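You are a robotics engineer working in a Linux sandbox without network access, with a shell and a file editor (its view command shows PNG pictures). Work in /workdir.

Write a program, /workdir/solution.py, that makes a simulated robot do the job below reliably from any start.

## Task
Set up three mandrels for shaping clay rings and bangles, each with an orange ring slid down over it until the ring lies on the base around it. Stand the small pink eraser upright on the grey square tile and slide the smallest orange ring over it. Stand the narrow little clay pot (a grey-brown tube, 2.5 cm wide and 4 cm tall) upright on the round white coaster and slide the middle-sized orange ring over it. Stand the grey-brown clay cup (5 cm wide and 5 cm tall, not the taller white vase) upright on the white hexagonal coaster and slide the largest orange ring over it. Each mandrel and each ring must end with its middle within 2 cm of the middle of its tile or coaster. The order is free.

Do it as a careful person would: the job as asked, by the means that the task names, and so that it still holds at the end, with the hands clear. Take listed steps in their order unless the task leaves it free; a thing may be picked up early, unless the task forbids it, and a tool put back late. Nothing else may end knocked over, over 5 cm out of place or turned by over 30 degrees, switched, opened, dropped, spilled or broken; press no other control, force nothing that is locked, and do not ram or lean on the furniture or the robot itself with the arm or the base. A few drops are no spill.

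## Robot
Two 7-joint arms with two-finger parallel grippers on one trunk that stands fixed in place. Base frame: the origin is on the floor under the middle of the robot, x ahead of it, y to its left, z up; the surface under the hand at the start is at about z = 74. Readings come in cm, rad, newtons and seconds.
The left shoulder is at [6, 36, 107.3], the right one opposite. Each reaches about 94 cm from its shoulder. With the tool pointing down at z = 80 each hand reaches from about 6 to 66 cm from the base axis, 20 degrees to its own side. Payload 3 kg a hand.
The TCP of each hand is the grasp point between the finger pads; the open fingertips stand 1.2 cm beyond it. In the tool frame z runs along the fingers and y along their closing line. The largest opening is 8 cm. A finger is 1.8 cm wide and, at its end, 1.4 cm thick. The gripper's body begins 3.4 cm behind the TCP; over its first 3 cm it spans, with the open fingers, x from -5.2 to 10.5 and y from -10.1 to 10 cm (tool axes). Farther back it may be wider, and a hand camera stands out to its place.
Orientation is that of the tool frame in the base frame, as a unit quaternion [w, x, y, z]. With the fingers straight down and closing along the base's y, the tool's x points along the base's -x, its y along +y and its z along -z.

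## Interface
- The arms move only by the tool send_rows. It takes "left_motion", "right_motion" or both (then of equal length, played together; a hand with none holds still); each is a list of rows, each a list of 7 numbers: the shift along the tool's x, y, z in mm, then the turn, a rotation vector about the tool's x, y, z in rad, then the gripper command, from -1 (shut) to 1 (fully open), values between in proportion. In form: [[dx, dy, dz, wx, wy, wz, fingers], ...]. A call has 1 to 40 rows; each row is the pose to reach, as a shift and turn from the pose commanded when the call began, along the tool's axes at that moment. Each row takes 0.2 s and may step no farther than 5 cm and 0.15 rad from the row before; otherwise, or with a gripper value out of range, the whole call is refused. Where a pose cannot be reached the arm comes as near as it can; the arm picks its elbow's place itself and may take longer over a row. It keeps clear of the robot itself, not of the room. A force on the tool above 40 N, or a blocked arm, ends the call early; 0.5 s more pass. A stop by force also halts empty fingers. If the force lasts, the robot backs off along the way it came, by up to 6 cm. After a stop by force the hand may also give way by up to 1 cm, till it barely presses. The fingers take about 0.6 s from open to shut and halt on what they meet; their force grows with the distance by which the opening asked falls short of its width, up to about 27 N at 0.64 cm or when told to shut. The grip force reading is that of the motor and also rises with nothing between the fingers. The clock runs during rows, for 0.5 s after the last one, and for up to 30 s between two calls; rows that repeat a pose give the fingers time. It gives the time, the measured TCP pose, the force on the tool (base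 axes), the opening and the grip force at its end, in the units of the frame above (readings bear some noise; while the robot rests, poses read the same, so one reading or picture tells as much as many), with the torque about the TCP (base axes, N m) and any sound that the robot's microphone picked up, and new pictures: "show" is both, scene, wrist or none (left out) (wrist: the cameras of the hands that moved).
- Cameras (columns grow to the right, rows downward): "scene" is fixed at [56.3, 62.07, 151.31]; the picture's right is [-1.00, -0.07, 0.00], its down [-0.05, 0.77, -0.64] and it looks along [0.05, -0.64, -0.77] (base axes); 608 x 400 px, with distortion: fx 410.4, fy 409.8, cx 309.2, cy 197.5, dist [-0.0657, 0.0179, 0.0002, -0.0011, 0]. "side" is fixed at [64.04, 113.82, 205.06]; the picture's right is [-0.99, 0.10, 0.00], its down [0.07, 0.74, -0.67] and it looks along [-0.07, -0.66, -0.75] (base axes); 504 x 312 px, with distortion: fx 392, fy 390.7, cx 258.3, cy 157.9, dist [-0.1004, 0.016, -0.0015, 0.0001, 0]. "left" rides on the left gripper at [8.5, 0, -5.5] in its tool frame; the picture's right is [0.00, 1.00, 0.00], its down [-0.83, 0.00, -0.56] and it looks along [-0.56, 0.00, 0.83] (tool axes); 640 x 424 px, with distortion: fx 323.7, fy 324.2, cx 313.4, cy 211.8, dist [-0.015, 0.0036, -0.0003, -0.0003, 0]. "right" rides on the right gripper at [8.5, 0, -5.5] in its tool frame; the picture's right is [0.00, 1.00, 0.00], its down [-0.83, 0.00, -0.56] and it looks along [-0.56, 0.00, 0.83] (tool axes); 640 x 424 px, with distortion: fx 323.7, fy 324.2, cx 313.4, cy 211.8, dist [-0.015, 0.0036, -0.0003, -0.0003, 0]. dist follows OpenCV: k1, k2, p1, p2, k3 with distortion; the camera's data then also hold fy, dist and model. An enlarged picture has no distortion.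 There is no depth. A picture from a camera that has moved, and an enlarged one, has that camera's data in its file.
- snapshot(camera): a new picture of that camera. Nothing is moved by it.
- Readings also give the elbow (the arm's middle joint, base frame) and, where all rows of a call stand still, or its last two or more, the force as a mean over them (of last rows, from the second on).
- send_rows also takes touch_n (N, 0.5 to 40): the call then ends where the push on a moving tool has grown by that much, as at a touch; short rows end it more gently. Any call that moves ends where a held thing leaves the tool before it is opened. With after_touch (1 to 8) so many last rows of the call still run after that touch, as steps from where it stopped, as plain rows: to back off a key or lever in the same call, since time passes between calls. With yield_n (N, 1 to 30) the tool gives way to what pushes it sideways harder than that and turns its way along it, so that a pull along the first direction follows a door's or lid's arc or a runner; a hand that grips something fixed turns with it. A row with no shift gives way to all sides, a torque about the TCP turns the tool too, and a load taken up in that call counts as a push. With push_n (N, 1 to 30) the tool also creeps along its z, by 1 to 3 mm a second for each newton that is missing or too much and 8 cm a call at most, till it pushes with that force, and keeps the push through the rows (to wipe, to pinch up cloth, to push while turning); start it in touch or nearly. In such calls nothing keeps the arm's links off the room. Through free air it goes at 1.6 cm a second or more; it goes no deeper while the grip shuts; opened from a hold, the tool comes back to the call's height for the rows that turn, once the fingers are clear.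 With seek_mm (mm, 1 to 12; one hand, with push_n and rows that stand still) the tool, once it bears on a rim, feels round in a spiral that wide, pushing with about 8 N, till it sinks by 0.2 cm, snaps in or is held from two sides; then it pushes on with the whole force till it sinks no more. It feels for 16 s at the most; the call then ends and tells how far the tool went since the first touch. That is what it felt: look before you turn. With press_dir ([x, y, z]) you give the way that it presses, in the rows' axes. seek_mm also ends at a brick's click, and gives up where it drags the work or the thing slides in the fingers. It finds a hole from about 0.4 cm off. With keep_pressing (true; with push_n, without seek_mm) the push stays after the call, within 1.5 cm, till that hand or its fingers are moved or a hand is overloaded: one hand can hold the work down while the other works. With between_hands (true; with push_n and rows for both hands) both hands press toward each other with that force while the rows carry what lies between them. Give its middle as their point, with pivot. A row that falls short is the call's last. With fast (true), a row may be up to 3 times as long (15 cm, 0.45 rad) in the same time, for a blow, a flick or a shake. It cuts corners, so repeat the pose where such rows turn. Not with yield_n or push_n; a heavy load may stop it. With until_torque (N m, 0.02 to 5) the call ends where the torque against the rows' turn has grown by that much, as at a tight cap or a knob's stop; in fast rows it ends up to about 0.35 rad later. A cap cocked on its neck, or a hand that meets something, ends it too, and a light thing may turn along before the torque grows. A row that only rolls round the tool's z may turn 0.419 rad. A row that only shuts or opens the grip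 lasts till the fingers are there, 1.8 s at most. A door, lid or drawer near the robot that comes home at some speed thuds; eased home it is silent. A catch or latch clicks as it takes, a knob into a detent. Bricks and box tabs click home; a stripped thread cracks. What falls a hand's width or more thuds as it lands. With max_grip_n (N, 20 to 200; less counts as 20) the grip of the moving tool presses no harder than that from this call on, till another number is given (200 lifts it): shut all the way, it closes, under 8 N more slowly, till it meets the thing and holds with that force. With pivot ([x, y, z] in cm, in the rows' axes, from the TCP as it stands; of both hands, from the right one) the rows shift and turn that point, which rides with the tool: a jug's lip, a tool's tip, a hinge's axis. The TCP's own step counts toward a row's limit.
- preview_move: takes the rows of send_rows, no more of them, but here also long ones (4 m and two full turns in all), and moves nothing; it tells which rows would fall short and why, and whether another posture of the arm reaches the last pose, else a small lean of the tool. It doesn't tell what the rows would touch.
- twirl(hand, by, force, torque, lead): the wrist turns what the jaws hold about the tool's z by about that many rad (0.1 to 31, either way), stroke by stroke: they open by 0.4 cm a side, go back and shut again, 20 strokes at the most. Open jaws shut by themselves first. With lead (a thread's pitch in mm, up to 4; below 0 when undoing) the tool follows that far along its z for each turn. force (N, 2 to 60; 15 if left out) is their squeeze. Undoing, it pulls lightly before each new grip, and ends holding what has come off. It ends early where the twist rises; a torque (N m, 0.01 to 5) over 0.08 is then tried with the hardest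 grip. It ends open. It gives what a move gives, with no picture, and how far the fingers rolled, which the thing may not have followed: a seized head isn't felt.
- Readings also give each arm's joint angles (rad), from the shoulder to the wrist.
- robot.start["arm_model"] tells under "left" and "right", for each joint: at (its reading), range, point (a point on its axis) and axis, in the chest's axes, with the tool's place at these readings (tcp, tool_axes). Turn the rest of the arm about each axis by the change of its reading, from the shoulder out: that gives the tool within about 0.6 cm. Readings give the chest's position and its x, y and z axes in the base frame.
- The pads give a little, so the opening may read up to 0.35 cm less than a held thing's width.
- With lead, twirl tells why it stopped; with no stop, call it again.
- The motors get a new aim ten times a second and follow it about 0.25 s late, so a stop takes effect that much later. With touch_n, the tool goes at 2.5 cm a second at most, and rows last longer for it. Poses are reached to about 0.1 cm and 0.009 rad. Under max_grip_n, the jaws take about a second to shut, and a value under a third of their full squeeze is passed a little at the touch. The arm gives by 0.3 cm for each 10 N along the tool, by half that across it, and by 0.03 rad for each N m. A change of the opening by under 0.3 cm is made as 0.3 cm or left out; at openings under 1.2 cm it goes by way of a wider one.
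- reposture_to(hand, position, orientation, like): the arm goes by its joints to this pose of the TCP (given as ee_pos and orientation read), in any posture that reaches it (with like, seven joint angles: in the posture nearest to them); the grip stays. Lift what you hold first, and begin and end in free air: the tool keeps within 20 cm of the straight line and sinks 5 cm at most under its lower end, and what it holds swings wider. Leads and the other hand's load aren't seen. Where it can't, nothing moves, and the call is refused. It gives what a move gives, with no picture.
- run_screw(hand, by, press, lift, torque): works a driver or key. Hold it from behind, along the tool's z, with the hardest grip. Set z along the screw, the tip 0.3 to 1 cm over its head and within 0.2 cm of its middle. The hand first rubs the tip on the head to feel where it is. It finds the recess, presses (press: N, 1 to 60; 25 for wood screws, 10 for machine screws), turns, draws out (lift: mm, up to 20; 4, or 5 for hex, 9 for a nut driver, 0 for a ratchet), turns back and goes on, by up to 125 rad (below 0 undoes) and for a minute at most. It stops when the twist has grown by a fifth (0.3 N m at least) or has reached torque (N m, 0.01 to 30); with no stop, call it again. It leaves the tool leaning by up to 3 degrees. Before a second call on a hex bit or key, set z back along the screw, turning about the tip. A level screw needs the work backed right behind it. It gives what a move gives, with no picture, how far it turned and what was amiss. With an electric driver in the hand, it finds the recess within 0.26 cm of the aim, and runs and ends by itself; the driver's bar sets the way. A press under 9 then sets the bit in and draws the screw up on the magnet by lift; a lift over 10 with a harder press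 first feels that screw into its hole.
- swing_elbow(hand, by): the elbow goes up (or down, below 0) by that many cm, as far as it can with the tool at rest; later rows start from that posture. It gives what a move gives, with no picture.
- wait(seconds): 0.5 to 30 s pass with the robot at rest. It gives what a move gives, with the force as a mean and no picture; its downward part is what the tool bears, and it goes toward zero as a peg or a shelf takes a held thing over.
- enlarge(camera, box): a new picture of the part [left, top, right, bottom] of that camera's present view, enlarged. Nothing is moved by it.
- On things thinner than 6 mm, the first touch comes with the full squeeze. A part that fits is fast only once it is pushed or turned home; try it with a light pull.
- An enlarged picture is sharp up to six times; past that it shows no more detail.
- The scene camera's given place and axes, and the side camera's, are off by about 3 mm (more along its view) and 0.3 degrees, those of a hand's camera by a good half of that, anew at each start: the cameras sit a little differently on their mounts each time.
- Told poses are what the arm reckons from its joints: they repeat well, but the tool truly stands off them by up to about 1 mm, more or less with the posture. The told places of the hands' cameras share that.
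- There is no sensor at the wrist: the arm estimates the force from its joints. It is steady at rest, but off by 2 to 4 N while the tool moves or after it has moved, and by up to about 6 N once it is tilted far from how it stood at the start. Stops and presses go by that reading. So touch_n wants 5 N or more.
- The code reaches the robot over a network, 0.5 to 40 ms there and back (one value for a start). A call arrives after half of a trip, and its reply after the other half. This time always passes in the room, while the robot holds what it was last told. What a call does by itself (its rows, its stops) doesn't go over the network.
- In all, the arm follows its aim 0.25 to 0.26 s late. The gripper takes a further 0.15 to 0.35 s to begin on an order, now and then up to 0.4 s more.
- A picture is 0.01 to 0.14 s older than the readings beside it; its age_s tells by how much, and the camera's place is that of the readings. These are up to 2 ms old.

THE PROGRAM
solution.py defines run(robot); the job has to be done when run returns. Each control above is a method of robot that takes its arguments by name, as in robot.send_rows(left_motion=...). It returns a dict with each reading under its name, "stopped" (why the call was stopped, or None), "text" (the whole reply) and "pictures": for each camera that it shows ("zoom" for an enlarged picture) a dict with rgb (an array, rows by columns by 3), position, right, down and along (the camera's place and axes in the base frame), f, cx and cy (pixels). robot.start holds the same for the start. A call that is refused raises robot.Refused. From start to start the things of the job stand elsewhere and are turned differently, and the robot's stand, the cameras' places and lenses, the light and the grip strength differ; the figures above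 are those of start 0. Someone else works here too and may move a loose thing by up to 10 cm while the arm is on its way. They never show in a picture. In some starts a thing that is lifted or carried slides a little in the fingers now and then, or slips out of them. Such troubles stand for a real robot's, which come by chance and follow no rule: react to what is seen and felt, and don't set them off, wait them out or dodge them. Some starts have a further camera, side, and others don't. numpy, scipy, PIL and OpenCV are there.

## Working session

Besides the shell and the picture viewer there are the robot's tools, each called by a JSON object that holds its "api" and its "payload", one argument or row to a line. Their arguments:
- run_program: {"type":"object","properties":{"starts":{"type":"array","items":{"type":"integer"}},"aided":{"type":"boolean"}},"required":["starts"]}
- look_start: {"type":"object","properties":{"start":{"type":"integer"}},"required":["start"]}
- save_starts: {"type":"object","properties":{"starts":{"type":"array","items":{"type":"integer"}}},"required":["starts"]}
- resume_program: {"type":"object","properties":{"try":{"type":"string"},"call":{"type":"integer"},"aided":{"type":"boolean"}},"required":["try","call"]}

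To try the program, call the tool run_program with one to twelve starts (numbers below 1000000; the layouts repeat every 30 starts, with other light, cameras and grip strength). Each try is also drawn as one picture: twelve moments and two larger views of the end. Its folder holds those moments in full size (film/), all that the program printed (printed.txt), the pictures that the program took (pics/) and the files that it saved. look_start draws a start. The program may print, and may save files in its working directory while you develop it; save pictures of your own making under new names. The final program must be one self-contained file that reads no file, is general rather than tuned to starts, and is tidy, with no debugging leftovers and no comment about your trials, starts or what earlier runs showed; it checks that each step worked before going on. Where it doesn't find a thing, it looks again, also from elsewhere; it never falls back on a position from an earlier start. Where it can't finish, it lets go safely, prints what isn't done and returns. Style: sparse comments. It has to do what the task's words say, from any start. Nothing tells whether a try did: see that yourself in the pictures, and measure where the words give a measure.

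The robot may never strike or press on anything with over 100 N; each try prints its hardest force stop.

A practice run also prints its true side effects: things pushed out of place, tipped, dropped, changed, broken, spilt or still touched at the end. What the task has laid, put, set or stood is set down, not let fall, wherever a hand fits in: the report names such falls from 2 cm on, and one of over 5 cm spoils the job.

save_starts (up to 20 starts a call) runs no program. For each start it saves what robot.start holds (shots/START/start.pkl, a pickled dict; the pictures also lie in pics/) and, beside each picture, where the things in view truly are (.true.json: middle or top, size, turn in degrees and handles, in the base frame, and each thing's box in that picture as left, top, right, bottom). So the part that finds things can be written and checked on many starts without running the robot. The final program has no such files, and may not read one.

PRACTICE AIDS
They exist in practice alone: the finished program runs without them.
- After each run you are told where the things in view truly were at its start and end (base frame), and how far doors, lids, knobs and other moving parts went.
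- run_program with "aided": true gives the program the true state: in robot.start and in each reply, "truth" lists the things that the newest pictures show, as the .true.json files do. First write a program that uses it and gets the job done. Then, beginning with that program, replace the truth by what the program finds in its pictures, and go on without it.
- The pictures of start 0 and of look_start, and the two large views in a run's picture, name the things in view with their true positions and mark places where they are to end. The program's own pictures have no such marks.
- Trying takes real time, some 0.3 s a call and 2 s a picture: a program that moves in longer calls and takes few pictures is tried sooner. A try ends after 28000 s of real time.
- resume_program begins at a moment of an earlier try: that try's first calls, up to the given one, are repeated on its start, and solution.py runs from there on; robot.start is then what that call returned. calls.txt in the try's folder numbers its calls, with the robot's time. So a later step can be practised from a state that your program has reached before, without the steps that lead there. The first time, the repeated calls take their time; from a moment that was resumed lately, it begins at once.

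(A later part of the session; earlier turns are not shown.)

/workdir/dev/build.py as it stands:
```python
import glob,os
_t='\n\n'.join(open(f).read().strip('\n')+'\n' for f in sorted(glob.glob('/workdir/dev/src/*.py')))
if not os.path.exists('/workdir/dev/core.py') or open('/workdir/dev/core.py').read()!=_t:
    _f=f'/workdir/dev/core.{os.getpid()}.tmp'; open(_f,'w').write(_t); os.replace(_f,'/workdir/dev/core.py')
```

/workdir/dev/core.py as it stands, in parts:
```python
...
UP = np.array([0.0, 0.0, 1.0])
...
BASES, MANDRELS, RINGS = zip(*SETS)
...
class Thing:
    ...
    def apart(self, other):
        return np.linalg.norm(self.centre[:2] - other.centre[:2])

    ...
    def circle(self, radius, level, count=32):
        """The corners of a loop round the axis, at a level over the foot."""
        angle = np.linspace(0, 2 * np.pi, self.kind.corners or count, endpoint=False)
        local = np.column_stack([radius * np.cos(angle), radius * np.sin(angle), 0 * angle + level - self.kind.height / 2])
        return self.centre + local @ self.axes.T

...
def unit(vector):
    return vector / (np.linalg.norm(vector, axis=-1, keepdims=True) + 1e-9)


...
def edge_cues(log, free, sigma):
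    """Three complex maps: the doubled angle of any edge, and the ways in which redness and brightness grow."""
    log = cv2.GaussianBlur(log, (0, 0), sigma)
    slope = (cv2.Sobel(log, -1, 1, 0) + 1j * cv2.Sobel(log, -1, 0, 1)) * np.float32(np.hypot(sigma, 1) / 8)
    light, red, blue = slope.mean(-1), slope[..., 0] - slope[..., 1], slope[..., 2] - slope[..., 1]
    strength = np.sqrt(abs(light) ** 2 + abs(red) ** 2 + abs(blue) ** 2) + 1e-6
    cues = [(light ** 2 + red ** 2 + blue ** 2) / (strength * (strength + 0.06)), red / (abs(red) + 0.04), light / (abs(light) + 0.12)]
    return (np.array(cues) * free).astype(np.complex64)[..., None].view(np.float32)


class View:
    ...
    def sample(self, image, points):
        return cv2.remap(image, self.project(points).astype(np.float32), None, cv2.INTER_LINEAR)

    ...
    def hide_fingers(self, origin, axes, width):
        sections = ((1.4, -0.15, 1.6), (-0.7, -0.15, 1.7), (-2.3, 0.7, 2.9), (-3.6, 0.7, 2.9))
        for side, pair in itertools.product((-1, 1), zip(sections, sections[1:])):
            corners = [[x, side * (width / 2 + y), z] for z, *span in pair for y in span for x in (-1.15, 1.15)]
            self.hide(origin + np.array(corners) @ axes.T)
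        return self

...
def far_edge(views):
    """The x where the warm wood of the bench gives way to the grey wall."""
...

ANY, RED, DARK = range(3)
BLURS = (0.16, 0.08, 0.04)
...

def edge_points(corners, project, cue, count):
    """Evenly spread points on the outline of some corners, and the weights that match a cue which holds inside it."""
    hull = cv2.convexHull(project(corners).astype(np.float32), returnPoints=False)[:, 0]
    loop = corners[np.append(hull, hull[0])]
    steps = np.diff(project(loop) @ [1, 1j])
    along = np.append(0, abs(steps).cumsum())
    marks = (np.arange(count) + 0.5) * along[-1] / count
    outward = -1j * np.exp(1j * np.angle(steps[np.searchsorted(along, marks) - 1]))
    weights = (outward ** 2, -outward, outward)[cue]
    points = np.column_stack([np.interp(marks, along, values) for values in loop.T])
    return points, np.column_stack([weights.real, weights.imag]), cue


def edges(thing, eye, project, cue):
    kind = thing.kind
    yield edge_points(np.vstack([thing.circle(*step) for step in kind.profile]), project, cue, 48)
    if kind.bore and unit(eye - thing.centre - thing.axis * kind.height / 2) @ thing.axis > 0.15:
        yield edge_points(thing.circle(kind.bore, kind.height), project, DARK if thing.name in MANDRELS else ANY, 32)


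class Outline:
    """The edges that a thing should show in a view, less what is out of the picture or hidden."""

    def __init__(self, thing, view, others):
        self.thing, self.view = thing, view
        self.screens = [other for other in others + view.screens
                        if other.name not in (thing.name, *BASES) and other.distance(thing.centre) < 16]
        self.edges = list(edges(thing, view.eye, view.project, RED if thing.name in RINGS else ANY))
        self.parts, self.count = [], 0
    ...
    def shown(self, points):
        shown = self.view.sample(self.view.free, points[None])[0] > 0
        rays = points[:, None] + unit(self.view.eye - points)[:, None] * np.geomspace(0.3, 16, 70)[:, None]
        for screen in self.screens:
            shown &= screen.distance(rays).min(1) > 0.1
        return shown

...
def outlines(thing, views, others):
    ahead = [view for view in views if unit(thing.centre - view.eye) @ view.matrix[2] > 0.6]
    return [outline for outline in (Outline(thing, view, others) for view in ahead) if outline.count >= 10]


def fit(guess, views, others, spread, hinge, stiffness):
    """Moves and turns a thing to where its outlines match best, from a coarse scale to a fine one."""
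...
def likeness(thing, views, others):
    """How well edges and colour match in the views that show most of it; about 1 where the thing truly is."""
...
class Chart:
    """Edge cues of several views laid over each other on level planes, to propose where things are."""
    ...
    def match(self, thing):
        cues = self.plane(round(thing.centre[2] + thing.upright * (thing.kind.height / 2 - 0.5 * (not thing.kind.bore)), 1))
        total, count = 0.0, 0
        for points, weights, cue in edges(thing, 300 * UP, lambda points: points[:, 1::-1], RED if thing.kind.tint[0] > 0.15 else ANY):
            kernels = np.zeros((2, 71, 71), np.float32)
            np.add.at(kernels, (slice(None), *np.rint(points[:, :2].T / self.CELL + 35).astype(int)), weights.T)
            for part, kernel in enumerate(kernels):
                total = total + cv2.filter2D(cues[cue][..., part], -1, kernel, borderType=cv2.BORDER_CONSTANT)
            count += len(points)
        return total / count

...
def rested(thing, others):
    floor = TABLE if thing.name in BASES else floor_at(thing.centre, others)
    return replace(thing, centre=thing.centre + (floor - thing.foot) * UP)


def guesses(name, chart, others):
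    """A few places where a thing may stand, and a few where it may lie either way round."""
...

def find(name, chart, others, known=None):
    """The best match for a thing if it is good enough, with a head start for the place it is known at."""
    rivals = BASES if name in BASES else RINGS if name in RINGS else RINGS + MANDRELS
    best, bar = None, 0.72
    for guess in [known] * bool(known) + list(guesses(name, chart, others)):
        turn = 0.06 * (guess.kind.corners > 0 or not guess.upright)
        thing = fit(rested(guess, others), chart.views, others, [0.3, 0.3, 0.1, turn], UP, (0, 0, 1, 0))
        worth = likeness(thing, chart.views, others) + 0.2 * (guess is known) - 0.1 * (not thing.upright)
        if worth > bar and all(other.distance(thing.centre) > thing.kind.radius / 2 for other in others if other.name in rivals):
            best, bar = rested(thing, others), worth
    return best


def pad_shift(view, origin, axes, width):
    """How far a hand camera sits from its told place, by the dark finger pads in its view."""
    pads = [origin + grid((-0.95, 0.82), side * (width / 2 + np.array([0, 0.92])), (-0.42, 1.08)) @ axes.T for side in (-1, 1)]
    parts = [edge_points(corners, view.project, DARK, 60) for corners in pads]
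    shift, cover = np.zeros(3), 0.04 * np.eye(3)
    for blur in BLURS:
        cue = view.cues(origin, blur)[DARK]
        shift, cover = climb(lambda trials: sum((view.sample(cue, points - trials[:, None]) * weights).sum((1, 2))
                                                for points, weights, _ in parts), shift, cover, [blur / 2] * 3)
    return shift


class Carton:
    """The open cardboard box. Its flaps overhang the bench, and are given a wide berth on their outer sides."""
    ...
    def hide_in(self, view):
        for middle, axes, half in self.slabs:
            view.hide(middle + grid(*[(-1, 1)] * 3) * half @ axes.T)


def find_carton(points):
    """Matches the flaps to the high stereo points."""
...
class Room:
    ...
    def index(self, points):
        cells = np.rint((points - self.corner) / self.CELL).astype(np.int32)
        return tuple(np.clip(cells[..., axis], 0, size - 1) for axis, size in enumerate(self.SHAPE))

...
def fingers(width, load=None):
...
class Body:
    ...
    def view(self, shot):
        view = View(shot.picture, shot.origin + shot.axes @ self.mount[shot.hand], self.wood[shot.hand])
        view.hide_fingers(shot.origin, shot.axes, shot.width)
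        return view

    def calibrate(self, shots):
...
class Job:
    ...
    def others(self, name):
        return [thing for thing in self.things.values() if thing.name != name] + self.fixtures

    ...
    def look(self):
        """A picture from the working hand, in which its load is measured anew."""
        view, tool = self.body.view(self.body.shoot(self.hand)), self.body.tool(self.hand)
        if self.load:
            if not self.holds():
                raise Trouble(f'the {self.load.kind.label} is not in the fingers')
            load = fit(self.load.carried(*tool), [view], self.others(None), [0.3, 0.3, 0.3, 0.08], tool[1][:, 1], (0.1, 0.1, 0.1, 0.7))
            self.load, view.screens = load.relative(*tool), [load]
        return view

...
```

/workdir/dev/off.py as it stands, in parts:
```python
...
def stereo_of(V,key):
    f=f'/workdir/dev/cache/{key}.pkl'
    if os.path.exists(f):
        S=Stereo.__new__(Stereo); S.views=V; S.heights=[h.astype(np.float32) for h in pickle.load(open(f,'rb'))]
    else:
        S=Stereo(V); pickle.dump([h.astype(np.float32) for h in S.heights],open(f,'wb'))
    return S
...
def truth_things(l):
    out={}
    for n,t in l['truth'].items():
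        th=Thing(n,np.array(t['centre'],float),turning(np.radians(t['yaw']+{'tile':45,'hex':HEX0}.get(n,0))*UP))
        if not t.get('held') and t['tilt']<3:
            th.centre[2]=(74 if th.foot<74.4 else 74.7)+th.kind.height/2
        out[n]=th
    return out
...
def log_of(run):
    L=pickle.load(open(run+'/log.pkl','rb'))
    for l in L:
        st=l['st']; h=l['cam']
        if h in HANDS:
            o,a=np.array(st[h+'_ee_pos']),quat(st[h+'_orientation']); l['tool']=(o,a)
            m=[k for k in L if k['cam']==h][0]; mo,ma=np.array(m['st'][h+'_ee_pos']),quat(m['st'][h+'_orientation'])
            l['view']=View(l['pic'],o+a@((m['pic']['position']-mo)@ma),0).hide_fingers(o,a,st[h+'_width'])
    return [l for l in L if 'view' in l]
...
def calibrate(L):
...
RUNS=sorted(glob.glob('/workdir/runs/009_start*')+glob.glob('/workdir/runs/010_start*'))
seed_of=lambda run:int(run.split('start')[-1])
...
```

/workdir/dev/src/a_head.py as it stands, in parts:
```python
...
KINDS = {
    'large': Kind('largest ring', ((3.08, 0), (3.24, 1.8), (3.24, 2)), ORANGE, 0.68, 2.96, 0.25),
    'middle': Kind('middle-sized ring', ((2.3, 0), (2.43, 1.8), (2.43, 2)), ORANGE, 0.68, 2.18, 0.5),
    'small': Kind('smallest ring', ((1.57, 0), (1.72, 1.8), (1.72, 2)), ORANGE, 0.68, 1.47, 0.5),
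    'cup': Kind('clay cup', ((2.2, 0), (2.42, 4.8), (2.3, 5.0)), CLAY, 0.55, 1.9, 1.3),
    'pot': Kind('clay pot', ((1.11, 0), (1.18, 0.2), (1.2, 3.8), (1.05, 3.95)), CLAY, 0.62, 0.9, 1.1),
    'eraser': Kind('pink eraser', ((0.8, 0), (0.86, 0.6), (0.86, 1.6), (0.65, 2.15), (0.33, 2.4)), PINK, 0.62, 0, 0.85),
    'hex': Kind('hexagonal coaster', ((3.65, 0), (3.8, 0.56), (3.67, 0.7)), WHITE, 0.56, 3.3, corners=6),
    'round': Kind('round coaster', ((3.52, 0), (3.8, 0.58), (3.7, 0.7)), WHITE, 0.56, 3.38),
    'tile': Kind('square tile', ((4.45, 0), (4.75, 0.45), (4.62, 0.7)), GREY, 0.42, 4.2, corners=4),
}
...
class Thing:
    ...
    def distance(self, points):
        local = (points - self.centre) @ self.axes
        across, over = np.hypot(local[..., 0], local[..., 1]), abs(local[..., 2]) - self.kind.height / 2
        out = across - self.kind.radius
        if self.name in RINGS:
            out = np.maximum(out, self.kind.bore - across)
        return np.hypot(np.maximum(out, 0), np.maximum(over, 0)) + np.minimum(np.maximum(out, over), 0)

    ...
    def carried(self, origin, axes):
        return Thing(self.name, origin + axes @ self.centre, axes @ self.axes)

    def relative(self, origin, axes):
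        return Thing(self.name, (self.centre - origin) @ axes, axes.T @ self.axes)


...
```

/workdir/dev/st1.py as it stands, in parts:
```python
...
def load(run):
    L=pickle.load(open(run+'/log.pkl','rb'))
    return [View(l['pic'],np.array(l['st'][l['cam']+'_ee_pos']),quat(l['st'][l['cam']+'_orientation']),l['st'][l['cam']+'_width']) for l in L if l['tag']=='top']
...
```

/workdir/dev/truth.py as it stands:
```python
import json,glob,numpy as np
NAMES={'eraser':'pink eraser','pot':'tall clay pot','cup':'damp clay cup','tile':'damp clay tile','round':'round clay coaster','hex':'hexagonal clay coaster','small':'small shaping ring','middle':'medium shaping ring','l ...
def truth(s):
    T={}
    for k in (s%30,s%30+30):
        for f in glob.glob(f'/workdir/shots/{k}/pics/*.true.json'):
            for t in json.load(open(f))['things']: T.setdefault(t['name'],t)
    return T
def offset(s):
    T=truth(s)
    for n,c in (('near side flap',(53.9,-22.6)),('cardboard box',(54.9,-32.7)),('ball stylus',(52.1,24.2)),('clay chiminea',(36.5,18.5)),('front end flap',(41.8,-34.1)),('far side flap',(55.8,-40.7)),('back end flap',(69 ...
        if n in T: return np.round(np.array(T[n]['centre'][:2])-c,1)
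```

View /workdir/dev/m1.png

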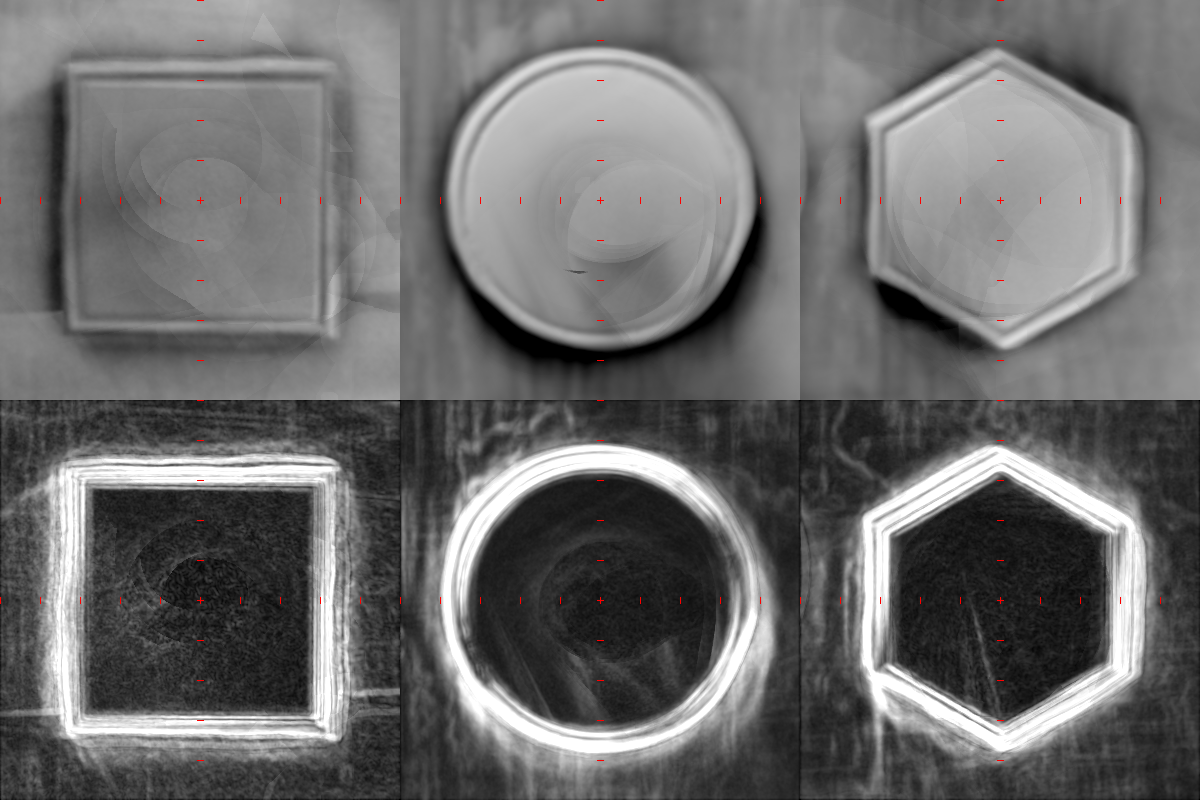

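```bash
cd /workdir && python3 - <<'E'
p='/workdir/dev/src/b_view.py'; s=open(p).read()
a=s.index("    cues = [(light"); b=s.index("    return (np.array(cues)")
s=s[:a]+'''    faint = 0.06 / np.sqrt(sigma, dtype=np.float32)
    cues = [(light ** 2 + red ** 2 + blue ** 2) / (strength * (strength + faint)), red / (abs(red) + 0.04), light / (abs(light) + faint)]
'''+s[b:]
open(p,'w').write(s)
p='/workdir/dev/src/bb_find.py'; s=open(p).read()
s=s.replace('''    kind = thing.kind
    yield edge_points(np.vstack([thing.circle(*step) for step in kind.profile]), project, cue, 48)
''','''    """The outline and the mouth of a thing; of a base, the two sides of its bright rim."""
    kind = thing.kind
    if thing.name in BASES:
        points, weights, _ = edge_points(thing.circle(*max(kind.profile)), project, DARK, 48)
        yield points, -weights, DARK
    else:
        yield edge_points(np.vstack([thing.circle(*step) for step in kind.profile]), project, cue, 48)
''').replace("project, DARK if thing.name in MANDRELS else ANY, 32)","project, ANY if thing.name in RINGS else DARK, 32)")
open(p,'w').write(s)
p='/workdir/dev/off.py'; s=open(p).read()
s=s.replace(",0).hide_fingers(o,a,st[h+'_width'])",",0); l['view'].hide_fingers(o,a,st[h+'_width'])")
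open(p,'w').write(s)
E
cat > dev/t_base.py <<'E'
from off import *
import core
R={}
for run in RUNS[::2]:
    L=calibrate(log_of(run))
    for i,l in enumerate(L):
        T=truth_things(l); v=l['view']
        if i<2: continue
        for n in BASES:
            t=T[n]; oth=[x for k,x in T.items() if k not in BASES]
            if n not in l['fresh'] or (i>=20 and t.apart(Thing(n,l['tool'][0]))>5) or (i<20 and (i%3 or t.centre[1]-offset(seed_of(run))[1]<-10)): continue
            O=Outline(t,v,oth)
            if O.count<30: continue
            c=v.cues(t.centre,.04)[DARK]
            for z in(.4,.55,.7):
                for r in np.arange(-.8,.3,.07):
                    P,w,_=edge_points(t.circle(t.kind.radius+r,z),v.project,DARK,48); s=O.shown(P)
                    if s.any(): R.setdefault((n,i<20,z),{}).setdefault(r,[]).append((v.sample(c,P[None])[0]*w).sum(1)[s].mean())
        l['view']=None
print(' '*18,np.arange(-.8,.3,.07))
for k in sorted(R): print(f'{k[0]:6}{k[1]:5} {k[2]:5}',np.array([np.mean(x) for x in R[k].values()]))
E
python3 dev/t_base.py
```

```text
                   [-0.8  -0.73 -0.66 -0.59 -0.52 -0.45 -0.38 -0.31 -0.24 -0.17 -0.1  -0.03  0.04  0.11  0.18  0.25]
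hex       0   0.4 [ 0.07 -0.05 -0.15 -0.12  0.04  0.25  0.3   0.24  0.08 -0.13 -0.32 -0.47 -0.5  -0.38 -0.21 -0.03]
hex       0  0.55 [ 0.15  0.06 -0.11 -0.24 -0.18  0.05  0.29  0.36  0.3   0.06 -0.23 -0.47 -0.51 -0.39 -0.22 -0.07]
hex       0   0.7 [ 0.18  0.16  0.14 -0.04 -0.24 -0.26 -0.05  0.24  0.32  0.2  -0.02 -0.25 -0.35 -0.31 -0.19 -0.08]
hex       1   0.4 [-0.13 -0.13 -0.13 -0.13 -0.14 -0.18 -0.25 -0.35 -0.44 -0.54 -0.61 -0.65 -0.64 -0.58 -0.47 -0.32]
hex       1  0.55 [-0.12 -0.13 -0.13 -0.13 -0.14 -0.18 -0.25 -0.33 -0.42 -0.52 -0.6  -0.64 -0.65 -0.6  -0.51 -0.36]
hex       1   0.7 [-0.11 -0.12 -0.13 -0.15 -0.17 -0.21 -0.26 -0.33 -0.41 -0.48 -0.56 -0.61 -0.61 -0.58 -0.49 -0.36]
round     0   0.4 [ 0.09  0.1   0.   -0.15 -0.2  -0.05  0.13  0.2   0.15 -0.07 -0.34 -0.5  -0.51 -0.31 -0.05  0.14]
round     0  0.55 [ 0.06  0.09  0.08 -0.06 -0.22 -0.19  0.08  0.28  0.23 -0.02 -0.33 -0.56 -0.54 -0.34 -0.07  0.16]
round     0   0.7 [ 0.06  0.06  0.06  0.02 -0.08 -0.14 -0.07  0.11  0.16 -0.01 -0.23 -0.42 -0.43 -0.29 -0.09  0.11]
round     1   0.4 [-0.08 -0.09 -0.11 -0.12 -0.13 -0.14 -0.19 -0.26 -0.37 -0.48 -0.59 -0.65 -0.66 -0.59 -0.45 -0.26]
round     1  0.55 [-0.09 -0.1  -0.11 -0.12 -0.12 -0.14 -0.19 -0.27 -0.38 -0.49 -0.59 -0.64 -0.65 -0.58 -0.45 -0.25]
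round     1   0.7 [-0.09 -0.11 -0.12 -0.12 -0.12 -0.15 -0.21 -0.29 -0.39 -0.49 -0.57 -0.61 -0.6  -0.53 -0.41 -0.23]
tile      0   0.4 [ 0.04  0.02 -0.01  0.    0.03  0.06  0.06  0.05  0.01 -0.05 -0.13 -0.18 -0.2  -0.18 -0.16 -0.13]
tile      0  0.55 [ 0.04  0.02 -0.03 -0.01  0.07  0.19  0.28  0.25  0.14  0.01 -0.09 -0.18 -0.23 -0.23 -0.19 -0.14]
tile      0   0.7 [ 0.18  0.16  0.09 -0.01 -0.09 -0.08 -0.04  0.06  0.14  0.16  0.13  0.09  0.04 -0.02 -0.05 -0.06]
tile      1   0.4 [-0.07 -0.07 -0.08 -0.09 -0.11 -0.14 -0.18 -0.22 -0.25 -0.27 -0.33 -0.37 -0.39 -0.36 -0.28 -0.17]
tile      1  0.55 [-0.07 -0.07 -0.09 -0.13 -0.15 -0.17 -0.21 -0.24 -0.26 -0.28 -0.31 -0.35 -0.35 -0.33 -0.25 -0.15]
tile      1   0.7 [-0.07 -0.09 -0.13 -0.14 -0.19 -0.21 -0.22 -0.25 -0.26 -0.27 -0.28 -0.28 -0.29 -0.27 -0.21 -0.13]
```

```bash
cd /workdir && cat > dev/t_base2.py <<'E'
from off import *
import core
e0=core.edges
def variant(k):
    def edges(thing,eye,project,cue):
        kind=thing.kind; hull=np.vstack([thing.circle(*s) for s in kind.profile])
        def light(n,dr=.04,z=.52):
            p,w,_=edge_points(thing.circle(kind.radius+dr,z),project,DARK,n); return p,-w,DARK
        if k==0: return [edge_points(hull,project,ANY,48),edge_points(thing.circle(kind.bore,.7),project,ANY,32)]
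        if k==1: return [light(48)]
        if k==2: return [light(48),edge_points(hull,project,ANY,32)]
        if k==3: return [light(48),edge_points(thing.circle(kind.radius-.35,.55),project,DARK,32)]
        if k==4: return [light(48),edge_points(thing.circle(kind.radius-.35,.55),project,ANY,32)]
    return edges
R={}; rnd=np.random.default_rng(0)
def ev(t,V,oth,key):
    g=replace(t,centre=t.centre+np.append(rnd.normal(0,.25,2),0)); d=unit(rnd.normal(size=2))*rnd.uniform(2,9); b=replace(t,centre=t.centre+np.append(d,0))
    for k in range(5):
        core.edges=variant(k); sp=[.3,.3,.1,.06*(t.kind.corners>0)]
        if not outlines(t,V,oth): continue
        f=fit(g,V,oth,sp,UP,(.1,.1,1,0)); h=fit(b,V,oth,sp,UP,(.1,.1,1,0))
        R.setdefault(key+(k,),[]).append((f.apart(t),likeness(f,V,oth)*t.kind.contrast,likeness(h,V,oth)*t.kind.contrast))
for run in RUNS[int(sys.argv[1])::2]:
    L=calibrate(log_of(run)); V=[l['view'] for l in L[2:20]]; c=Carton(*(np.array([54.9,-32.7])+offset(seed_of(run))),.106); [c.hide_in(v) for v in V]
    for n in BASES: ev(truth_things(L[19])[n],V,[],(n,'survey'))
    for l in L[:20]: l['view']=None
    for l in L[20:]:
        T=truth_things(l)
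        for n in BASES:
            t=T[n]; oth=[x for k,x in T.items() if k not in BASES]+[c]
            if n in l['fresh'] and t.apart(Thing(n,l['tool'][0]))<5 and not any(T[r].apart(t)<3 and T[r].foot<76 for r in RINGS): ev(t,[l['view']],oth,(n,'close'))
        l['view']=None
pickle.dump(R,open(f'dev/cache/base{sys.argv[1]}.pkl','wb'))
E
(python3 dev/t_base2.py 0 & python3 dev/t_base2.py 1; wait); python3 - <<'E'
import pickle,numpy as np
np.set_printoptions(precision=2,suppress=True)
A,B=[pickle.load(open(f'/workdir/dev/cache/base{i}.pkl','rb')) for i in(0,1)]
for k in sorted(A):
    x=np.array(A[k]+B[k]); print(k,len(x),'err',np.percentile(x[:,0],[50,90,100]),'true',np.percentile(x[:,1],[0,10,50]),'false',np.percentile(x[:,2],[50,90,100]))
E
```

```text
('hex', 'close', 0) 72 err [0.07 0.27 0.47] true [0.26 0.4  0.58] false [-0.05  0.06  0.16]
('hex', 'close', 1) 72 err [0.09 0.14 0.17] true [0.43 0.52 0.61] false [-0.    0.08  0.17]
('hex', 'close', 2) 72 err [0.08 0.13 0.18] true [0.44 0.55 0.64] false [-0.03  0.08  0.17]
('hex', 'close', 3) 72 err [0.08 0.12 0.21] true [0.41 0.5  0.57] false [-0.03  0.08  0.14]
('hex', 'close', 4) 72 err [0.07 0.13 0.22] true [0.4  0.49 0.56] false [-0.04  0.06  0.13]
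('hex', 'survey', 0) 12 err [0.06 0.13 0.14] true [0.49 0.51 0.53] false [0.02 0.09 0.1 ]
('hex', 'survey', 1) 12 err [0.09 0.14 0.17] true [0.66 0.69 0.72] false [-0.    0.13  0.14]
('hex', 'survey', 2) 12 err [0.09 0.15 0.16] true [0.66 0.68 0.71] false [-0.01  0.1   0.13]
('hex', 'survey', 3) 12 err [0.09 0.18 0.19] true [0.29 0.35 0.4 ] false [0.02 0.06 0.07]
('hex', 'survey', 4) 12 err [0.08 0.15 0.17] true [0.52 0.56 0.58] false [-0.01  0.08  0.09]
('round', 'close', 0) 72 err [0.08 0.3  0.51] true [0.36 0.47 0.59] false [-0.03  0.08  0.22]
('round', 'close', 1) 72 err [0.09 0.14 0.15] true [0.55 0.61 0.66] false [-0.    0.07  0.15]
('round', 'close', 2) 72 err [0.07 0.12 0.13] true [0.53 0.62 0.67] false [-0.03  0.06  0.15]
('round', 'close', 3) 72 err [0.09 0.13 1.05] true [-0.02  0.46  0.51] false [-0.01  0.06  0.16]
('round', 'close', 4) 72 err [0.11 0.16 0.19] true [0.48 0.53 0.57] false [-0.02  0.07  0.15]
('round', 'survey', 0) 12 err [0.05 0.11 0.14] true [0.5  0.51 0.53] false [-0.05  0.05  0.1 ]
('round', 'survey', 1) 12 err [0.07 0.12 0.15] true [0.69 0.7  0.71] false [-0.01  0.02  0.12]
('round', 'survey', 2) 12 err [0.07 0.14 0.15] true [0.69 0.7  0.71] false [-0.03 -0.    0.05]
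('round', 'survey', 3) 12 err [0.11 0.17 0.18] true [0.37 0.39 0.43] false [-0.02  0.01  0.01]
('round', 'survey', 4) 12 err [0.06 0.1  0.12] true [0.52 0.53 0.55] false [-0.03 -0.01  0.07]
('tile', 'close', 0) 58 err [0.16 0.4  1.06] true [0.23 0.33 0.39] false [0.1  0.18 0.3 ]
('tile', 'close', 1) 58 err [0.12 0.47 0.87] true [-0.22  0.26  0.43] false [0.1  0.2  0.27]
('tile', 'close', 2) 58 err [0.11 0.38 0.67] true [0.21 0.27 0.39] false [0.09 0.17 0.23]
('tile', 'close', 3) 58 err [0.11 0.24 0.52] true [0.23 0.28 0.43] false [0.06 0.14 0.25]
('tile', 'close', 4) 58 err [0.11 0.38 0.75] true [0.17 0.29 0.44] false [0.09 0.16 0.26]
('tile', 'survey', 0) 12 err [0.15 0.22 0.22] true [0.36 0.36 0.37] false [0.05 0.12 0.13]
('tile', 'survey', 1) 12 err [0.13 0.2  0.21] true [0.48 0.5  0.55] false [0.05 0.18 0.19]
('tile', 'survey', 2) 12 err [0.13 0.18 0.19] true [0.47 0.48 0.53] false [0.03 0.15 0.16]
('tile', 'survey', 3) 12 err [0.14 0.2  0.21] true [0.29 0.33 0.36] false [0.03 0.07 0.08]
('tile', 'survey', 4) 12 err [0.12 0.16 0.16] true [0.39 0.41 0.43] false [0.03 0.14 0.17]
```

```bash
cd /workdir && python3 - <<'E'
p='/workdir/dev/src/bb_find.py'; s=open(p).read()
a=s.index('def edges('); b=s.index('class Outline')
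s=s[:a]+'''def edges(thing, eye, project, cue):
    """The outline of a thing, and its mouth or its bright rim."""
    kind = thing.kind
    yield edge_points(np.vstack([thing.circle(*step) for step in kind.profile]), project, cue, 48)
    if thing.name in BASES:
        yield edge_points(thing.circle(kind.radius + 0.04, 0.52), project, LIGHT, 48, 1)
    elif kind.bore and unit(eye - thing.centre - thing.axis * kind.height / 2) @ thing.axis > 0.15:
        yield edge_points(thing.circle(kind.bore, kind.height), project, ANY if thing.name in RINGS else LIGHT, 32, -1)


'''+s[b:]
s=s.replace("ANY, RED, DARK = range(3)","ANY, RED, LIGHT = range(3)")
s=s.replace('''def edge_points(corners, project, cue, count):
    """Evenly spread points on the outline of some corners, and the weights that match a cue which holds inside it."""''','''def edge_points(corners, project, cue, count, sign=1):
    """Evenly spread points on the outline of some corners, with the weights for a cue that grows or falls inward."""''')
s=s.replace("weights = (outward ** 2, -outward, outward)[cue]","weights = outward ** 2 if cue == ANY else -sign * outward")
s=s.replace("LIGHT, 48, 1)","LIGHT, 48)").replace("view.project, DARK, 60)","view.project, LIGHT, 60, -1)").replace("blur)[DARK]","blur)[LIGHT]")
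s=s.replace("0.5 * (not thing.kind.bore)","0.2 * (not thing.kind.bore) * thing.kind.height")
a=s.index('def find('); b=s.index('def pad_shift')
s=s[:a]+'''def find(name, chart, others, known=None):
    """The best match for a thing if it is good enough. Less is asked at the place where it is known to be."""
    rivals = [other for other in others if other.name in (BASES if name in BASES else RINGS if name in RINGS else RINGS + MANDRELS)]
    found = []
    for guess in [known] * bool(known) + list(guesses(name, chart, others)):
        hold, bar, start = (0.35, 0.33, 0.15) if guess is known else (0.03, 0.75, -0.1 * (not guess.upright))
        turn = 0.06 * (guess.kind.corners > 0 or not guess.upright)
        thing = fit(rested(guess, others), chart.views, others, [0.3, 0.3, 0.1, turn], UP, (hold, hold, 1, 3 * hold))
        worth = likeness(thing, chart.views, others)
        if worth > bar and all(other.distance(thing.centre) > thing.kind.radius / 2 for other in rivals):
            found.append((worth + start, rested(thing, others)))
    return max(found, key=lambda pair: pair[0])[1] if found else None


def measure_load(load, view, others, origin, axes):
    """The load in the tool frame, which may have slid down or turned in the fingers."""
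    guess = load.carried(origin, axes)
    thing = fit(guess, [view], others, [0.25, 0.25, 0.4, 0.08], axes[:, 1], (0.7, 0.7, 0.1, 1.5))
    better = likeness(thing, [view], others) > likeness(guess, [view], others) + (0.03 if load.name in RINGS else 0.2)
    return thing.relative(origin, axes) if better else load


'''+s[b:]
open(p,'w').write(s)
p='/workdir/dev/src/a_head.py'; s=open(p).read()
s=s.replace("WHITE, 0.56, 3.3, corners=6","WHITE, 0.66, corners=6").replace("WHITE, 0.56, 3.38","WHITE, 0.66").replace("GREY, 0.42, 4.2, corners","GREY, 0.47, corners")
open(p,'w').write(s)
p='/workdir/dev/src/f_job.py'; s=open(p).read()
a=s.index("            load = fit(self.load.carried"); b=s.index("        return view\n")
s=s[:a]+'''            self.load = measure_load(self.load, view, self.others(None), *tool)
            view.screens = [self.load.carried(*tool)]
'''+s[b:]
open(p,'w').write(s)
E
cat > dev/t_find.py <<'E'
from off import *
import core
lk=core.likeness; out=[]
for run in (RUNS+sorted(glob.glob('runs/014_*')))[int(sys.argv[1])::2]:
    L=calibrate(log_of(run)[:20]); V=[l['view'] for l in L[2:20]]; T=truth_things(L[19])
    edge=far_edge([l['view'] for l in L[:2]])
    S=stereo_of(V,'c'+run.split('/')[-1]); c=find_carton(S.points(edge-44)); [c.hide_in(v) for v in V]
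    C=Chart(V,(edge-23,0),(24,60)); F={}
    for n in KINDS:
        seen=[]
        def spy(t,v,o): r=lk(t,v,o); seen.append((t,r)); return r
        core.likeness=spy
        f=find(n,C,list(F.values())+[c])
        if f: F[n]=f
        good=[r for t,r in seen if t.apart(T[n])<.7 and t.upright]; ly=[r for t,r in seen if t.apart(T[n])<2 and not t.upright]; bad=[r for t,r in seen if t.apart(T[n])>2 and not any(k!=n and o.apart(t)<2.5 and k in F for k,o in T.items())]
        out.append((n,run,f.apart(T[n]) if f else 99,max(good,default=0),max(ly,default=0),max(bad,default=0)))
pickle.dump(out,open(f'dev/cache/find{sys.argv[1]}.pkl','wb'))
E
cat > dev/t_find2.py <<'E'
from off import *
D=sum([pickle.load(open(f'dev/cache/find{i}.pkl','rb')) for i in(0,1)],[])
for n in KINDS:
    x=np.array([d[2:] for d in D if d[0]==n]); print(n,'err',x[:,0].max().round(2),'true',np.percentile(x[:,1],[0,50]),'lying',x[:,2].max().round(2),'false',np.sort(x[:,3])[-3:],[d[1][-8:] for d in D if d[0]==n and d[2]>.4])
E
python3 dev/build.py; (python3 dev/t_find.py 0 & python3 dev/t_find.py 1; wait); python3 dev/t_find2.py
```

```text
large err 0.28 true [0.96 1.  ] lying 0.0 false [0.1  0.12 0.12] []
middle err 0.21 true [0.99 1.03] lying 0.44 false [0.1  0.13 0.14] []
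small err 0.15 true [0.99 1.06] lying 0.82 false [0.22 0.22 0.23] []
cup err 0.23 true [0.98 1.1 ] lying 0.71 false [0.51 0.54 0.62] []
pot err 0.19 true [1.12 1.2 ] lying 0.77 false [0.65 0.68 0.68] []
eraser err 0.18 true [0.82 0.93] lying 0.83 false [0.24 0.25 0.26] []
hex err 0.18 true [1.   1.09] lying 0.0 false [0.62 0.62 0.64] []
round err 0.22 true [1.04 1.08] lying 0.0 false [0.45 0.45 0.45] []
tile err 49.14 true [0.71 1.14] lying 0.0 false [0.79 0.8  0.87] ['_start68']
```

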